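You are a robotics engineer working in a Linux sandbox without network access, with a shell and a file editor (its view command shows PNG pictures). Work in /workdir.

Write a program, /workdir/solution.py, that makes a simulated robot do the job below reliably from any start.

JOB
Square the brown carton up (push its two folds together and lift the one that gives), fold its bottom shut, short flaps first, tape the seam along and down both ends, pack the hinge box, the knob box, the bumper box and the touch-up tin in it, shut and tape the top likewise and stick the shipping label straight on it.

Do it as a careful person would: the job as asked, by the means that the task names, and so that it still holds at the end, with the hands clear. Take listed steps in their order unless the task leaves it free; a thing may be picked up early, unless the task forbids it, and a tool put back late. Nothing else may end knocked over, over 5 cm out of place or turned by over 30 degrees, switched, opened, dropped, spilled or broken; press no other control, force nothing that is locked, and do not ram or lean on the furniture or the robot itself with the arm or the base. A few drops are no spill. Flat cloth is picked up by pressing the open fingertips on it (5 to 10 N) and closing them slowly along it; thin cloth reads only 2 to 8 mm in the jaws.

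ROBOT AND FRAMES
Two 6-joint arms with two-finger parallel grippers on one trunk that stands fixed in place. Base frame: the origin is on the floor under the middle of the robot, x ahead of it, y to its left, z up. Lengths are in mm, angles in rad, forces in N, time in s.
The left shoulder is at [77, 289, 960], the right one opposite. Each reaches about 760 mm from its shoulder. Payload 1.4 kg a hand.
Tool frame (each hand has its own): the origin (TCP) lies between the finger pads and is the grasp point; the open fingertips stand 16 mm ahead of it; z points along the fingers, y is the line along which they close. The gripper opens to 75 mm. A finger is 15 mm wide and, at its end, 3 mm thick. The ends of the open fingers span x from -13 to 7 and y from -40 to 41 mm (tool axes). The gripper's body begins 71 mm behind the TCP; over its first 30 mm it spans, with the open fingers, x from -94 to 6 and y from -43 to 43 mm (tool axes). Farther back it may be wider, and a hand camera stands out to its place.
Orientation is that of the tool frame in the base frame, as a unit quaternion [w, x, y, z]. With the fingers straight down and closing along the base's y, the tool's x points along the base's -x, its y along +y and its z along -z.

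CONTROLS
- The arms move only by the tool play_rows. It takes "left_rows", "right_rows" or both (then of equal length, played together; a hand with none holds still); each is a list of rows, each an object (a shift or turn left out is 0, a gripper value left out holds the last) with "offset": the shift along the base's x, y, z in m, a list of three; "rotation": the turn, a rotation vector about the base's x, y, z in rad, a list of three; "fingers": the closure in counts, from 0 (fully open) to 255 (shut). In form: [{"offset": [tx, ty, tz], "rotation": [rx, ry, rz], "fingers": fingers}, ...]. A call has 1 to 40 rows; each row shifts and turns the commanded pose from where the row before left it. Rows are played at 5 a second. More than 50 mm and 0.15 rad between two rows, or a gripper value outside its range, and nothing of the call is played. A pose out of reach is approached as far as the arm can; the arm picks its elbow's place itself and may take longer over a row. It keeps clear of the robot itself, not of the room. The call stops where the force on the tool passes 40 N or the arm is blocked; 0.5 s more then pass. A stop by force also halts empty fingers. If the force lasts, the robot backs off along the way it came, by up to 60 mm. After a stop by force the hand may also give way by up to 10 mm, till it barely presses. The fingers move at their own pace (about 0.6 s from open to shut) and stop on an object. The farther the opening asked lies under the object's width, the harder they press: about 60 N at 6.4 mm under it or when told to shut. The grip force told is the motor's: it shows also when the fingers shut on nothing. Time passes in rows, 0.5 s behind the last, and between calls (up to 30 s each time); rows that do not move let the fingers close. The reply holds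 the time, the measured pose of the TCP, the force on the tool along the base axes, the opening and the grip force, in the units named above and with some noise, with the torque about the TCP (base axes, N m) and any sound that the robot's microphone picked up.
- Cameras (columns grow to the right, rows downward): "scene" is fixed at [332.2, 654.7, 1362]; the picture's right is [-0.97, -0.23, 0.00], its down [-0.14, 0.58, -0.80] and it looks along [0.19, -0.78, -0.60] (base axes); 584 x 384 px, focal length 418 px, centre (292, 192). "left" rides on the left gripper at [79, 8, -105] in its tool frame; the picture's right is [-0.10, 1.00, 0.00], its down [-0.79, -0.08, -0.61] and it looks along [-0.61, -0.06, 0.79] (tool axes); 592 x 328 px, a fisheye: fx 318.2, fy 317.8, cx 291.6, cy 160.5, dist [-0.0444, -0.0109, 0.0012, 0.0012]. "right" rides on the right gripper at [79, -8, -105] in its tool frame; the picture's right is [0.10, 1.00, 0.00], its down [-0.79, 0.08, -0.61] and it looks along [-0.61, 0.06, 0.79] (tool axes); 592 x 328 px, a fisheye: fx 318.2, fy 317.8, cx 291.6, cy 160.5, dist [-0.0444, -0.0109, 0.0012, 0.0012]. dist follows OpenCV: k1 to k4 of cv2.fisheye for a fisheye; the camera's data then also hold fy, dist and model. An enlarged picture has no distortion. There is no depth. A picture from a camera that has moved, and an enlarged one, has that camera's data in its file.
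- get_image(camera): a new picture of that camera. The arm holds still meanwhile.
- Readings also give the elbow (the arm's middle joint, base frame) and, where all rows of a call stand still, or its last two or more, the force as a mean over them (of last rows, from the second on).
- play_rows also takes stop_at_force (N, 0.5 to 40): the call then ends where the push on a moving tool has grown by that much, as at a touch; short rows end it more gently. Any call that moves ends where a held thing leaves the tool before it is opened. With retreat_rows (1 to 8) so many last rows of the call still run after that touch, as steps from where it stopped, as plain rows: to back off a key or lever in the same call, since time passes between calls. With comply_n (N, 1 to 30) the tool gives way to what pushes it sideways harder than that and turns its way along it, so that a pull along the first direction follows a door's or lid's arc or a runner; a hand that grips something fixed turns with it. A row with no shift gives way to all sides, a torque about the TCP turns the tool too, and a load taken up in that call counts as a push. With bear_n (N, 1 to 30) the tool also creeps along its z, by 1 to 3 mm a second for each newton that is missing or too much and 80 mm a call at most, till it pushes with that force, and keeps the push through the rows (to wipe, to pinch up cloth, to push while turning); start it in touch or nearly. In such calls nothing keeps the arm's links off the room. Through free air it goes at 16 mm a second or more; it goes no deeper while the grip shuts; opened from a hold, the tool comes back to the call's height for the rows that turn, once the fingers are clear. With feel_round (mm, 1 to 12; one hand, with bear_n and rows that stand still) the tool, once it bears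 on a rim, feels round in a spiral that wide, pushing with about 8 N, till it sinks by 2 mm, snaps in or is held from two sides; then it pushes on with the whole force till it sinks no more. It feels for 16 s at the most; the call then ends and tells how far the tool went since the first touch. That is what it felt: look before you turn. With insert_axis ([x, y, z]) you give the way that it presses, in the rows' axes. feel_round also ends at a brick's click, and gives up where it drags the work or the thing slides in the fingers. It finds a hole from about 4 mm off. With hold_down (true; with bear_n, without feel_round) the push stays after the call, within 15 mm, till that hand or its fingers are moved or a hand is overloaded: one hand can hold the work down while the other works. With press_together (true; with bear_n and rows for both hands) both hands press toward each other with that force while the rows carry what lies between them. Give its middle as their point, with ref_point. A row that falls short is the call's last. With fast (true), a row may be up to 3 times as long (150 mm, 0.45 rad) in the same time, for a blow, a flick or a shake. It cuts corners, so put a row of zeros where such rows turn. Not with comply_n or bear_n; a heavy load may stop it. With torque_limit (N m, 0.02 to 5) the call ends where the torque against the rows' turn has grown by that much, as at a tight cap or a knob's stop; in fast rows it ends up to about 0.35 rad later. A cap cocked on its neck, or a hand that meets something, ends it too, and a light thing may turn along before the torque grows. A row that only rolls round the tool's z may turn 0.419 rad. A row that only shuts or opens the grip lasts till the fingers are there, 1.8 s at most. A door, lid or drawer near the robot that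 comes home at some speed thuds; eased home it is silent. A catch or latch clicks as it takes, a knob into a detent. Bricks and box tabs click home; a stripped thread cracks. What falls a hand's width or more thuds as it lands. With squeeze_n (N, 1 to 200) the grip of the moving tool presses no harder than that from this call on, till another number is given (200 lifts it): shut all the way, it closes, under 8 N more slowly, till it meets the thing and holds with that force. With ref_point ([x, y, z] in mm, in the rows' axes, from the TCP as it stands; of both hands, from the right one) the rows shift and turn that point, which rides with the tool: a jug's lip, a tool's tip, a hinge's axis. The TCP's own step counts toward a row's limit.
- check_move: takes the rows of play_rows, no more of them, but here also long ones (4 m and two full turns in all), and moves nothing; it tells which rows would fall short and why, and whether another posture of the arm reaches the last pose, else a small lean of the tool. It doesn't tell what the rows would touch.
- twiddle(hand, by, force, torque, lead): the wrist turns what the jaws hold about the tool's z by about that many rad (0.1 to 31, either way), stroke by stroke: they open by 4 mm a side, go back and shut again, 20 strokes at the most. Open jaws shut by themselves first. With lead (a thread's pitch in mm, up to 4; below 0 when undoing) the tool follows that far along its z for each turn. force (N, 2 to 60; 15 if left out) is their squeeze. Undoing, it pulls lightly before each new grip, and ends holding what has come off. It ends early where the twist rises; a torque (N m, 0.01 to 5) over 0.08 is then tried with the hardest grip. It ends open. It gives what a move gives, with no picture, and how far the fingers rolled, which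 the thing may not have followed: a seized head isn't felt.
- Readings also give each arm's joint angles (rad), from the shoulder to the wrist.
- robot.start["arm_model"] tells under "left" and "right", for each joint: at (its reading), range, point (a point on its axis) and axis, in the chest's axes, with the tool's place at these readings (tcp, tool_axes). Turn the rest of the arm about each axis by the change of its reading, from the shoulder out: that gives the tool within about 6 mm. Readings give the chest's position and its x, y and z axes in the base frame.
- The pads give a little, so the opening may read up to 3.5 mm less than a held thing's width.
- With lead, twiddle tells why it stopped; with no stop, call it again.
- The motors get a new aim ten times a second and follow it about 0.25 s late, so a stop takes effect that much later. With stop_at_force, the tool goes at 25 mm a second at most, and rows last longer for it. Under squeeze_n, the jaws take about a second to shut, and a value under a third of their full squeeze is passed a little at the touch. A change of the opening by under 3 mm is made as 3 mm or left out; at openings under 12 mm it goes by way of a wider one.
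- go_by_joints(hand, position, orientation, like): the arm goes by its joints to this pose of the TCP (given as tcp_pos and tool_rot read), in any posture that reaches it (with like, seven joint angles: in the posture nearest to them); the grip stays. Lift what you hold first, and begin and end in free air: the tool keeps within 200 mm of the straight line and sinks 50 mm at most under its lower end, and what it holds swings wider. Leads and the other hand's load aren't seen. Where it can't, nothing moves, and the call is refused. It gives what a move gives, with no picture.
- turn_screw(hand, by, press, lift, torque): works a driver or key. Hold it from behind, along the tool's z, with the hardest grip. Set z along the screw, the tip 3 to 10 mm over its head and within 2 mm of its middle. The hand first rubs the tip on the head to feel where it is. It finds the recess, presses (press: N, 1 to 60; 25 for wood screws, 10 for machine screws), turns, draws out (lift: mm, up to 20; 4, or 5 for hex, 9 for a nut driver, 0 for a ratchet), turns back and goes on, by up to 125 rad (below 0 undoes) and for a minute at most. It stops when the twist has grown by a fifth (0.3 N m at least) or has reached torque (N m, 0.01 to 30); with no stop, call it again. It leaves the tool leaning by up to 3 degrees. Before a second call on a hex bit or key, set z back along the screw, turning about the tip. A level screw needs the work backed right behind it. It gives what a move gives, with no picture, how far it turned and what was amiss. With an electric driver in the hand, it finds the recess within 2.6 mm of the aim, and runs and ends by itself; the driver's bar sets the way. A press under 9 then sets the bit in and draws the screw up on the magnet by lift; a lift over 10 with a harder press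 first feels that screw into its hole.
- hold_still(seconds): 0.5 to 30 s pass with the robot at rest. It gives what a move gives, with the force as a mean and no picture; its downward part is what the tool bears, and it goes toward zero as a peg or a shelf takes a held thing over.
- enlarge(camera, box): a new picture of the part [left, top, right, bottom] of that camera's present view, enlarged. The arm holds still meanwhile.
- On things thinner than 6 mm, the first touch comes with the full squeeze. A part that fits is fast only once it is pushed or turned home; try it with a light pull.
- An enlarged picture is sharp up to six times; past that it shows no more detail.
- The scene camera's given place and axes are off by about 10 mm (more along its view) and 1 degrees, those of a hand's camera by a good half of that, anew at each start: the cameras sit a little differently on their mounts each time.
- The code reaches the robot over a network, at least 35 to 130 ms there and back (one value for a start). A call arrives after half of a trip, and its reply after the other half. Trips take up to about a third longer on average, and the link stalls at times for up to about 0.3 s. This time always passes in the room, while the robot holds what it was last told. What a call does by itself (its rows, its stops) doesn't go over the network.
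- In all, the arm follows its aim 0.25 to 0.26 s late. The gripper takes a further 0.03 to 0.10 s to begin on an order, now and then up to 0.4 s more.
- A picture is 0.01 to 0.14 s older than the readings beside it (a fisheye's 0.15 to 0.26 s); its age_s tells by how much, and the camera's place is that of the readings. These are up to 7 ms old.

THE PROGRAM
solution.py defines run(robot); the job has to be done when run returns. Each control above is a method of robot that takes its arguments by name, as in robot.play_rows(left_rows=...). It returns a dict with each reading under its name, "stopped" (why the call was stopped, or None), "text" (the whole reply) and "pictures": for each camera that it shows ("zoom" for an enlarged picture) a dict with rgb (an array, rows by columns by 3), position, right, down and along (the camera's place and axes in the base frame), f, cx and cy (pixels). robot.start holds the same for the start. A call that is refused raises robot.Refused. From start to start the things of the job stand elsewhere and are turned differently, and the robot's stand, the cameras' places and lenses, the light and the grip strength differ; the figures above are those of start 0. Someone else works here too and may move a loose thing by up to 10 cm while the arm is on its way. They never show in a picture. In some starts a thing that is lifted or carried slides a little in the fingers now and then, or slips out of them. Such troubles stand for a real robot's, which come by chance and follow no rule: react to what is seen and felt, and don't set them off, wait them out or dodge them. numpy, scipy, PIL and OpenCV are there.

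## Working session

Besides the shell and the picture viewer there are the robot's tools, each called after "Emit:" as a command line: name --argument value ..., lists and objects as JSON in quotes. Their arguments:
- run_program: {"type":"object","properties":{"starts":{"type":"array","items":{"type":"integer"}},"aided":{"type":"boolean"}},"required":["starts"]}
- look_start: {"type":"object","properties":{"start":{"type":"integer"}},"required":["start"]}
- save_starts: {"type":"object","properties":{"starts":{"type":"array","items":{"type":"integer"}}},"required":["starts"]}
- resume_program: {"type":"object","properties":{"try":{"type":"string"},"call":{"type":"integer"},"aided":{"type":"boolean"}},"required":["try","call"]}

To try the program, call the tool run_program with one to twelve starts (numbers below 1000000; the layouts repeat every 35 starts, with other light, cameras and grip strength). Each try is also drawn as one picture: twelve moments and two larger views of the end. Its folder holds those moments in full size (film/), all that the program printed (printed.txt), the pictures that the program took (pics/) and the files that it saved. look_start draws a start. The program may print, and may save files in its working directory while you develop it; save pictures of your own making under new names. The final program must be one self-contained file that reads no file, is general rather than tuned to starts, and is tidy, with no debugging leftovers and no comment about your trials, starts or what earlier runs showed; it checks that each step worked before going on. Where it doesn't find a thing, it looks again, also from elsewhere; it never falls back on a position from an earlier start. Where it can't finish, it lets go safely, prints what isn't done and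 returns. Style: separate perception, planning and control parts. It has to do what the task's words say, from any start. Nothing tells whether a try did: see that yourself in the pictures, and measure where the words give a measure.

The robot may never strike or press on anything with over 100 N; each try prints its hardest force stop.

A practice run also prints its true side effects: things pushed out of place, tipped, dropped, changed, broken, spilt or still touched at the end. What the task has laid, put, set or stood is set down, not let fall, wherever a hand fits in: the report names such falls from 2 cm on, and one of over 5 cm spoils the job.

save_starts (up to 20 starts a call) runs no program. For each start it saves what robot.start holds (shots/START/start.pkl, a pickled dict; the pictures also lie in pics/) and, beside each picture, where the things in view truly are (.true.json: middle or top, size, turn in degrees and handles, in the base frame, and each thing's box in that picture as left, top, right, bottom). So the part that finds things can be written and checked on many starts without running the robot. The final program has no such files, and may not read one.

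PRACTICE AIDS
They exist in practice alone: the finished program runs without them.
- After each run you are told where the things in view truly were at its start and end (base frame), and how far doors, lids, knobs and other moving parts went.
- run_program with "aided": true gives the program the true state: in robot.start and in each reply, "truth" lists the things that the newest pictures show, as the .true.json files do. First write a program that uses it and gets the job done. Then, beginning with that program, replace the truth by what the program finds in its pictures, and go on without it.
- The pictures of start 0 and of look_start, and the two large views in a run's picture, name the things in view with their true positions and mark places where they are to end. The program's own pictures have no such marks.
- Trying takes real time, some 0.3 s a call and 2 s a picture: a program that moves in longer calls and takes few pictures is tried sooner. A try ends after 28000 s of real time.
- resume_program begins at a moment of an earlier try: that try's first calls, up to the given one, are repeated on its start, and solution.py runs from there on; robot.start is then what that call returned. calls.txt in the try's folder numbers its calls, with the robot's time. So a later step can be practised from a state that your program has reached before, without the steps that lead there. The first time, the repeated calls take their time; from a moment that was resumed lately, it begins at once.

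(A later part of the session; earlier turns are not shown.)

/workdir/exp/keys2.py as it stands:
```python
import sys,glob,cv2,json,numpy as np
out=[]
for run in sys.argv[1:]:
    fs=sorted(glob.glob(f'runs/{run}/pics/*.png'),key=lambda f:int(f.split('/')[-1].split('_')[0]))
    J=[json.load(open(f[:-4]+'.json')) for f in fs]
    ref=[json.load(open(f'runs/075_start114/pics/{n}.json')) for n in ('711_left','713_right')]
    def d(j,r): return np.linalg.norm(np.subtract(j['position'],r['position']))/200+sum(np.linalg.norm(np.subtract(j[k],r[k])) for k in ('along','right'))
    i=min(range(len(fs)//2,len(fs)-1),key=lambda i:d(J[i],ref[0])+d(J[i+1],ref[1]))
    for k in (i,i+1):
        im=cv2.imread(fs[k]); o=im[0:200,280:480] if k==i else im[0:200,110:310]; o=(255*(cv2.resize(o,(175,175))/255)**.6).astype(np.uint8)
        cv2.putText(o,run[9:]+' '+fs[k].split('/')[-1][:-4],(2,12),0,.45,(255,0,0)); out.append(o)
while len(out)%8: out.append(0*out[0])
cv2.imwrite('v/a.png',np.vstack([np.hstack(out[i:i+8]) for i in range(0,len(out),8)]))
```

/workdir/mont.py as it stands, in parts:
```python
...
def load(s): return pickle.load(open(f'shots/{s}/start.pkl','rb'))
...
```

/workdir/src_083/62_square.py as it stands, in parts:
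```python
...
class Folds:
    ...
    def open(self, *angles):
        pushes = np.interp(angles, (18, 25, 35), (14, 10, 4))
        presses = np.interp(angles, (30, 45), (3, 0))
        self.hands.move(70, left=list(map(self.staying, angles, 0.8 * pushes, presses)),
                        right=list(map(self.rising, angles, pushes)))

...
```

View /workdir/v/k1.png

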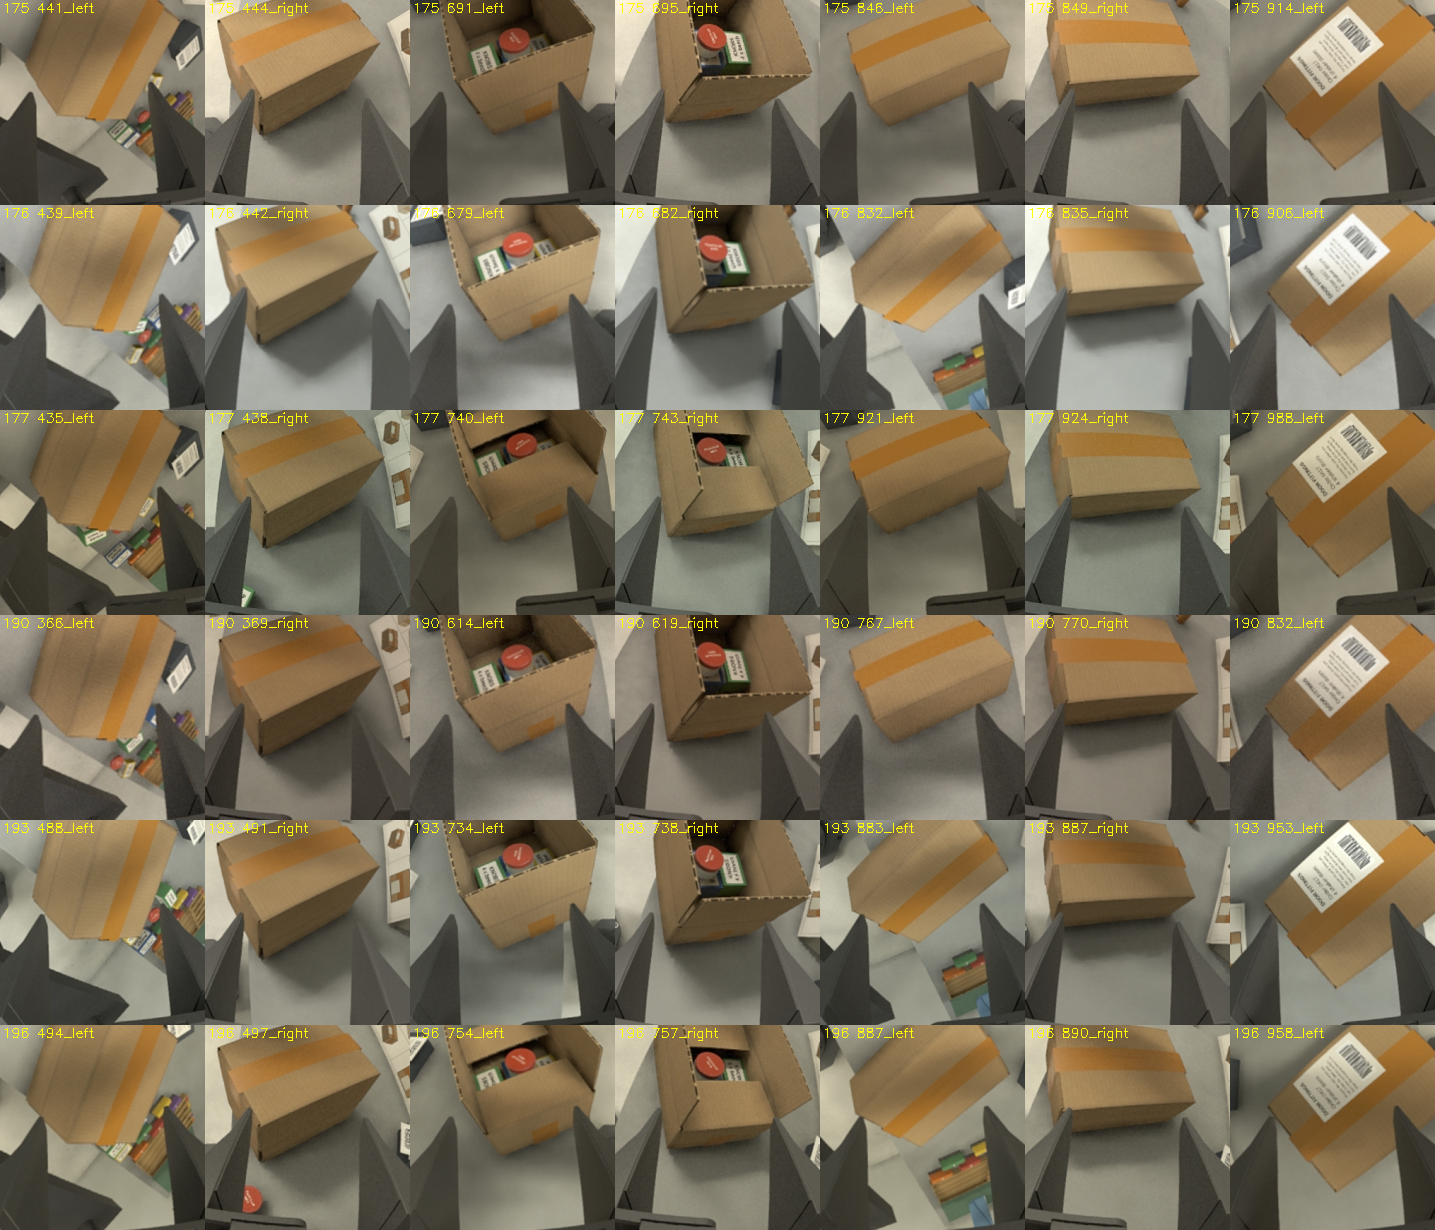

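View /workdir/v/k2.png

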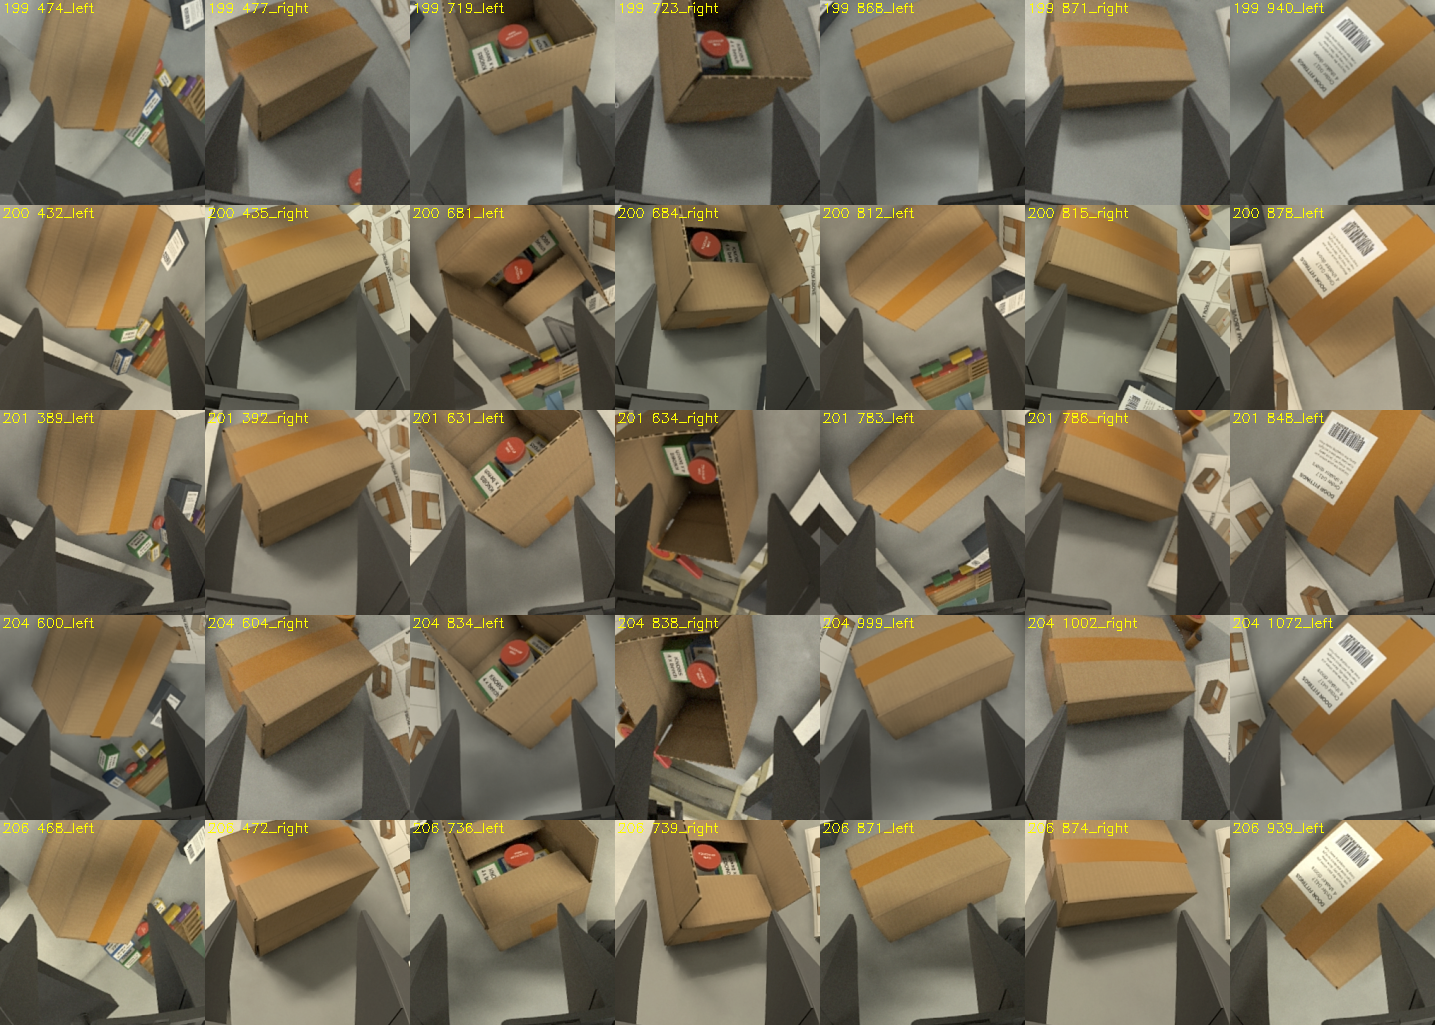

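```bash
cd /workdir; cat > exp/keys3.py <<'E'
import sys,glob,cv2,json,numpy as np
runs=sys.argv[1:]; A=[];B=[]
for run in runs:
    f=sorted(glob.glob(f'runs/{run}/film/*.png'))[-1]; im=cv2.imread(f); h,w=im.shape[:2]
    o=cv2.resize(im[int(.33*h):int(.75*h),int(.36*w):int(.68*w)],(350,300),interpolation=cv2.INTER_CUBIC); o=(255*(o/255)**.75).astype(np.uint8)
    cv2.putText(o,run[9:],(2,16),0,.6,(255,0,0),2); A.append(o)
    fs=sorted(glob.glob(f'runs/{run}/pics/*right.png'),key=lambda f:int(f.split('/')[-1].split('_')[0]))
    top=[f for f in fs if (lambda j:abs(j['position'][0]-400)<90 and abs(j['position'][1])<90 and j['position'][2]>1090 and j['along'][2]<-.8)(json.load(open(f[:-4]+'.json')))]
    im=cv2.imread(top[-1]); o=(255*(cv2.resize(im[0:170,180:410],(350,258))/255)**.65).astype(np.uint8)
    cv2.putText(o,run[9:]+' '+top[-1].split('/')[-1][:-4],(2,16),0,.55,(0,255,255),1); B.append(o)
for name,L in (('k3',A),('k4',B)):
    while len(L)%4: L.append(0*L[0])
    cv2.imwrite(f'v/{name}.png',np.vstack([np.hstack(L[i:i+4]) for i in range(0,len(L),4)]))
E
R=$(echo 083_start{175,176,177,190,193,196,199,200,201,204,206}); python3 exp/keys3.py $R; python3 exp/keys2.py $R; ls v/k3.png v/k4.png
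```

```text
v/k3.png
v/k4.png
```

View /workdir/v/k3.png

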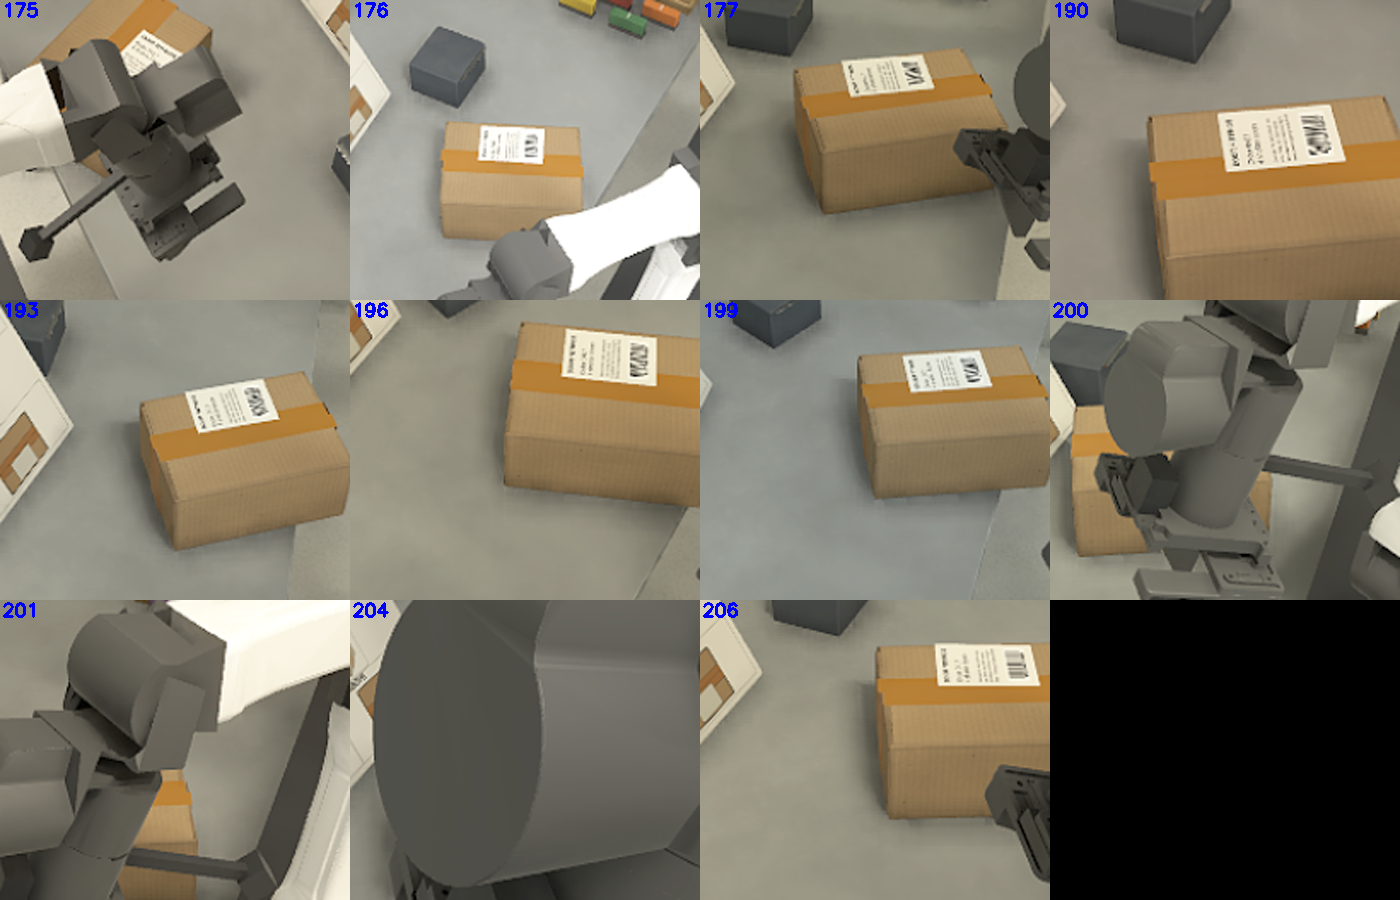

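View /workdir/v/k4.png

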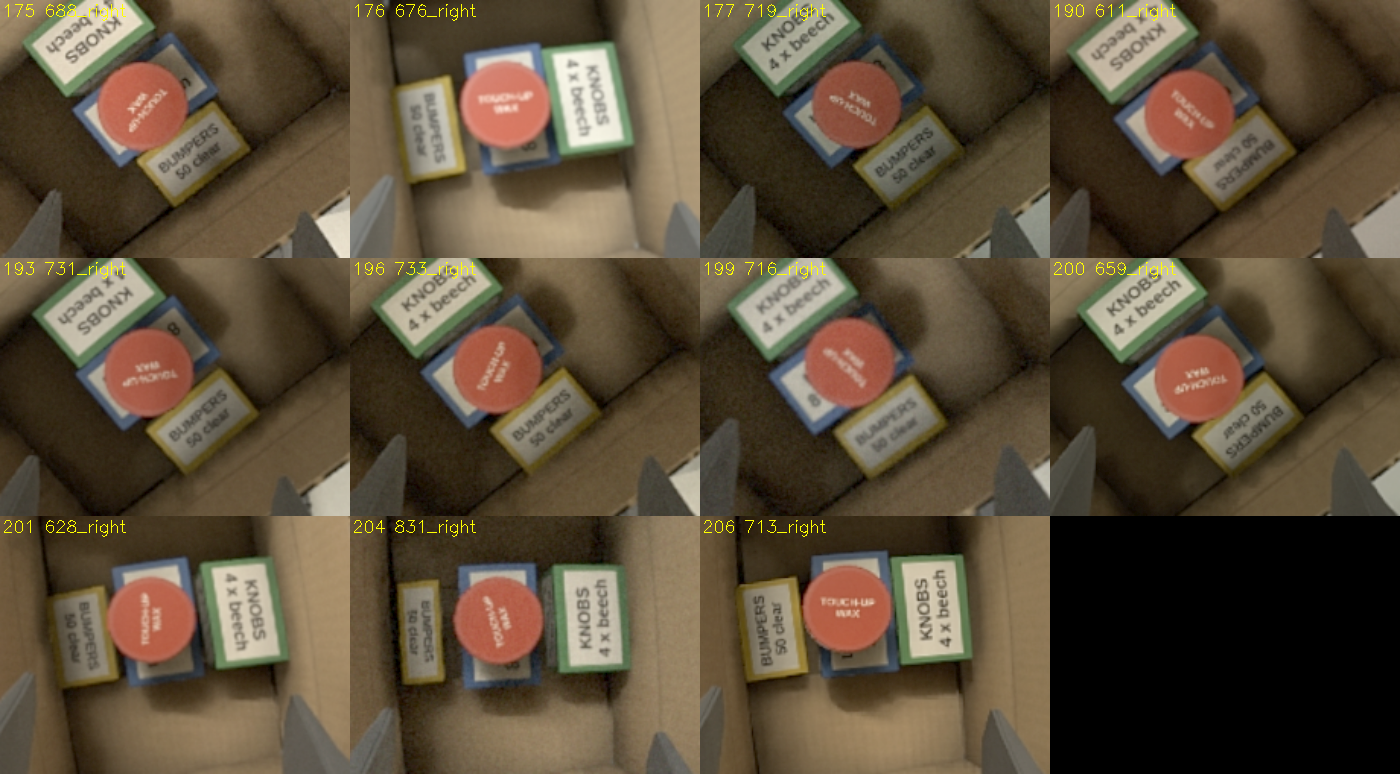

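View /workdir/v/a.png

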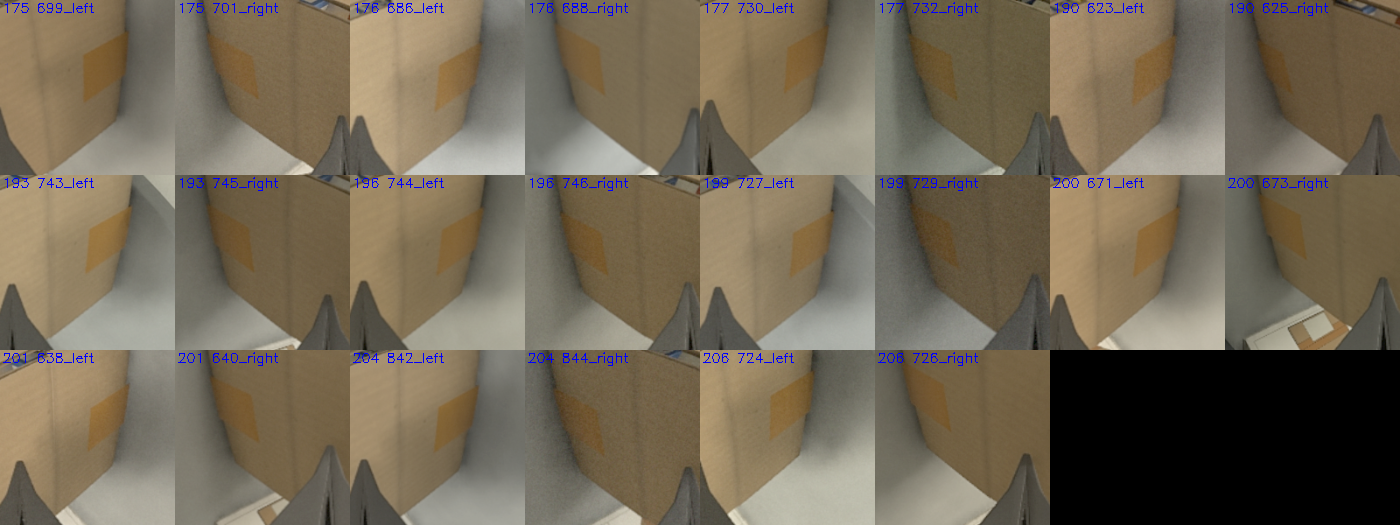

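```bash
cd /workdir; grep -n "bare_depth" -B8 -A8 src/70_gun.py | cut -c1-130 | head -60; cat > exp/keys4.py <<'E'
import sys,glob,cv2,json,numpy as np
def hsv(f): return cv2.cvtColor(cv2.GaussianBlur(cv2.imread(f),(5,5),0),cv2.COLOR_BGR2HSV).astype(int)
out=[]
for run in sys.argv[1:]:
    fs=sorted(glob.glob(f'runs/{run}/pics/*.png'),key=lambda f:int(f.split('/')[-1].split('_')[0]))[-16:]
    for f in fs:
        o=(255*(cv2.resize(cv2.imread(f),(400,222))/255)**.7).astype(np.uint8); cv2.putText(o,run[9:]+' '+f.split('/')[-1][:-4],(2,14),0,.5,(255,0,0)); out.append(o)
cv2.imwrite('v/a.png',np.vstack([np.hstack(out[i:i+4]) for i in range(0,len(out),4)]))
E
python3 exp/keys4.py 083_start175
```

```text
245-    job.hands.move(80, right=[seam.beside(), seam.beside(35, aside=-80)])
246-    return "rip" in on_top and "snap" not in on_top and "rip" in on_wall
247-
248-
249-def tail_length(job, hand):
250-    """Look how far the tape runs down that end of the carton which faces a hand."""
251-    end, pose = SIDE[hand], job.carton.pose
252-    view = job.look_at(hand, pose(end * 160 * EX), pose.R @ (end * 140, end * 200, 190))
253:    log("  END", hand, bare_depth(view, fit_carton([view], job.carton)[0], end), bare_depth(view, job.carton, end), unit(job.h
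254:    return bare_depth(view, fit_carton([view], job.carton)[0], end)
255-
256-
257-def check_tape(job, whole):
258-    """Make sure that the strip holds the flaps shut, covers the seam and runs well down both ends."""
259-    covered = tape_share(find_carton(job), job.carton)
260-    log("  TAPE", covered)
261-    if covered < 0.5 and min(job.carton.upper[[NEAR, FAR]]) < 75:
262-        raise Failure("the tape does not hold the flaps shut")
```

View /workdir/v/a.png

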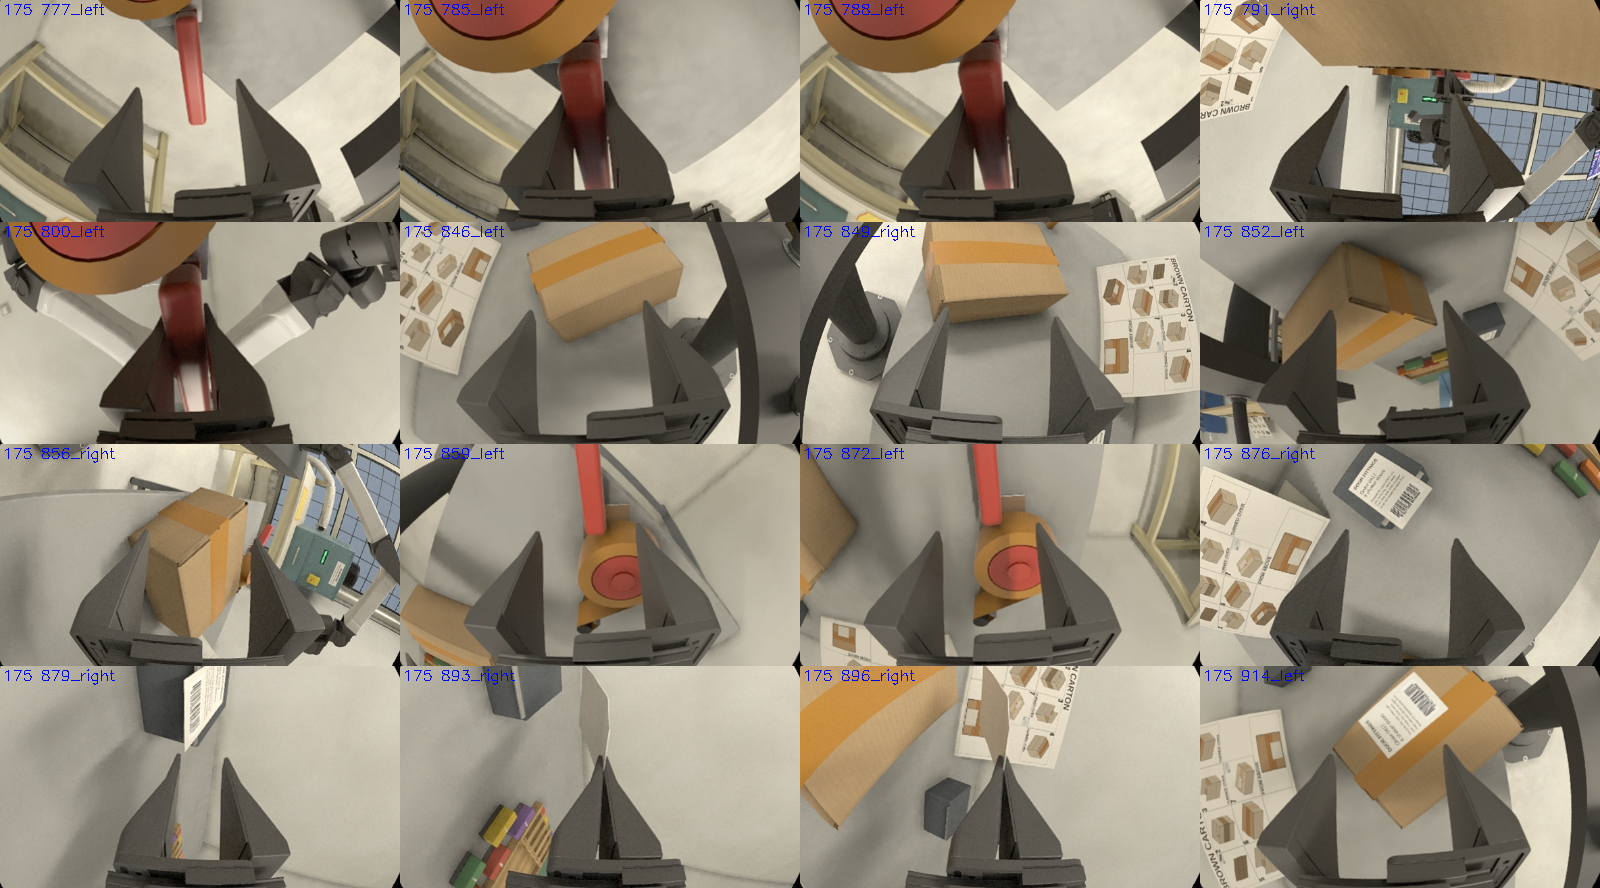

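```bash
cd /workdir; python3 - <<'E'
import glob,cv2,numpy as np
top={175:849,176:835,177:924,190:770,193:887,196:890,199:871,200:815,201:786,204:1002,206:874}
num=lambda f:int(f.split('/')[-1].split('_')[0]); out=[]
for s,n in top.items():
    for f in sorted((f for f in glob.glob(f'runs/083_start{s}/pics/*.png') if num(f)>n),key=num)[:2]:
        o=(255*(cv2.resize(cv2.imread(f)[0:280,150:430],(250,250))/255)**.65).astype(np.uint8); cv2.putText(o,f'{s} '+f.split('/')[-1][:-4],(2,14),0,.5,(255,0,0)); out.append(o)
while len(out)%6: out.append(0*out[0])
cv2.imwrite('v/a.png',np.vstack([np.hstack(out[i:i+6]) for i in range(0,len(out),6)]))
E
sed -n 1,32p solution.py; grep -n "#" solution.py | grep -v -- "-----" | cut -c1-150; grep -n "print(\|truth\|pickle\|/workdir" solution.py; cmp solution.py release_083.py && echo same
```

```text
"""Erect, tape, pack, close and label a carton with two soft arms."""
import contextlib
import copy
import functools
import itertools

import cv2
import numpy as np
from scipy import ndimage
from scipy.spatial.distance import cdist
from scipy.spatial.transform import Rotation, Slerp

# ----------------------------------------------------------------------------
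# Geometry
# ----------------------------------------------------------------------------

EX, EY, EZ = np.eye(3)
RANDOM = np.random.default_rng(0)


class Failure(Exception):
    """A step did not work and could not be put right."""


def vec(*values):
    return np.array(values, float)


def unit(v):
    v = np.asarray(v, float)
    return v / np.linalg.norm(v)

14:# Geometry
109:# Model of the arms
282:# Models of the things
336:# The boxes that a thing takes up, in its own frame.
438:# Perception: pictures, colours and outlines
441:# A tint is log(red / green) and log(green / blue), taken against the table's grey, and so is the light.
442:# A colour is a sector of tints and a range of light: hue and its spread (degrees), then the ranges of depth and light.
594:# Perception: finding the things
861:# Planning: free ways for an arm
975:# Planning: grips and places for the goods
1113:# Planning: places for the carton and the tape gun
1231:# Control
1504:# The job
2540:# The stages of the job; each step is a function and what it takes besides the job.
2237:        print("Not quite done: the tape runs only a little way down one end.")
2600:            print(f"Trouble: {trouble}.")
2619:            print("Not done:", ", ".join(list(STAGES)[index:]) + ".")
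2621:    print("The carton is packed, taped and labelled.")
same
```

View /workdir/v/a.png

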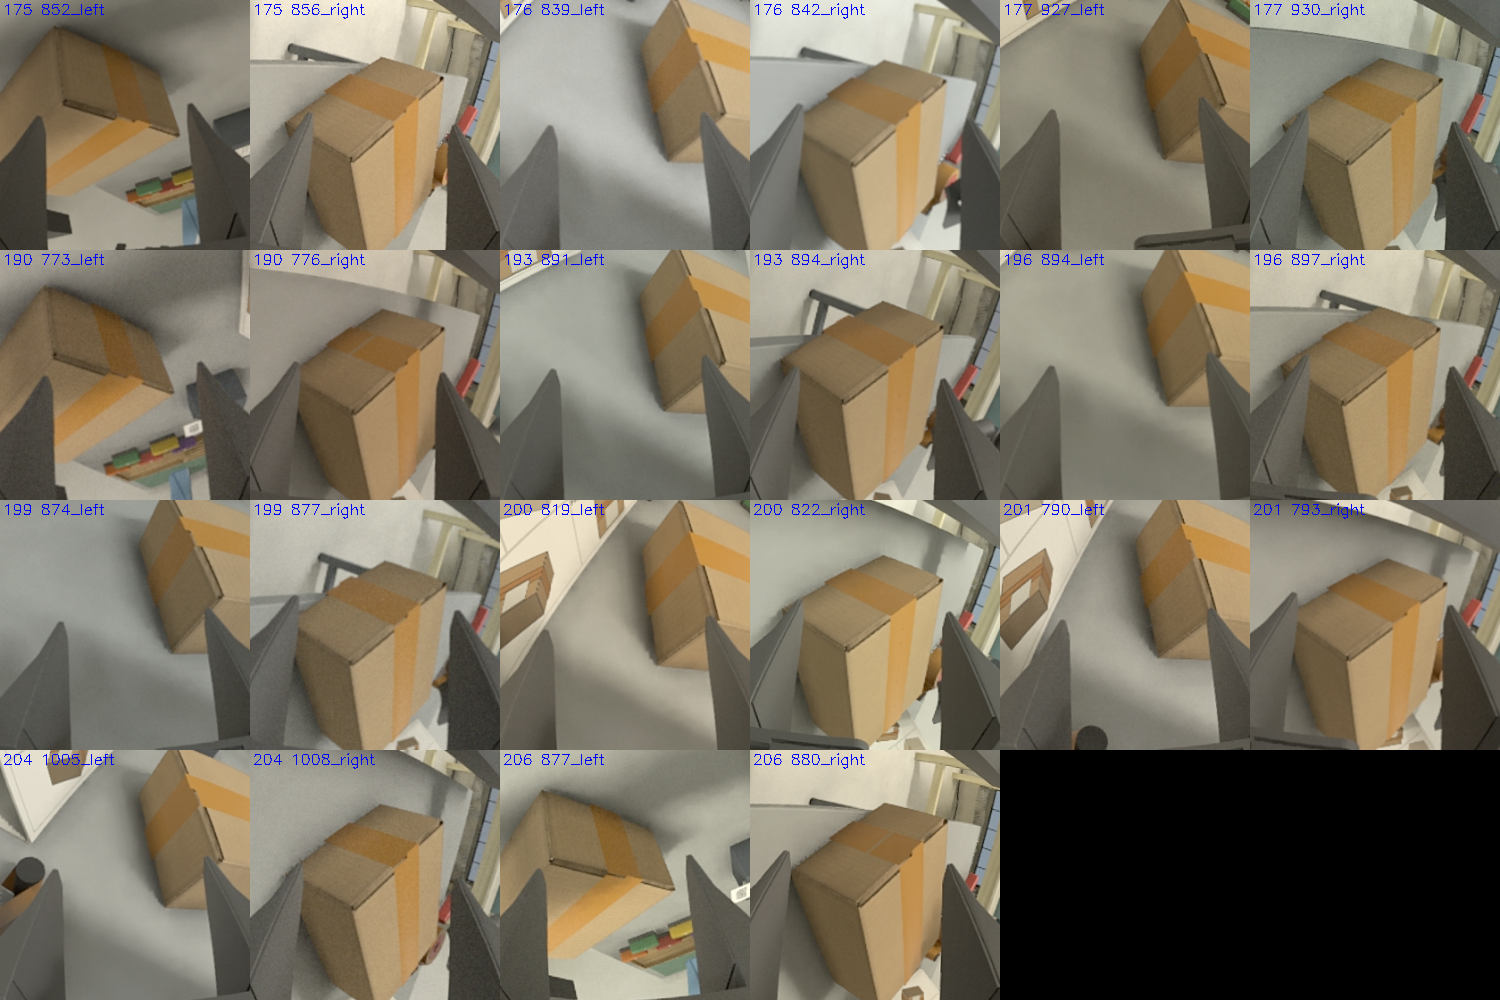

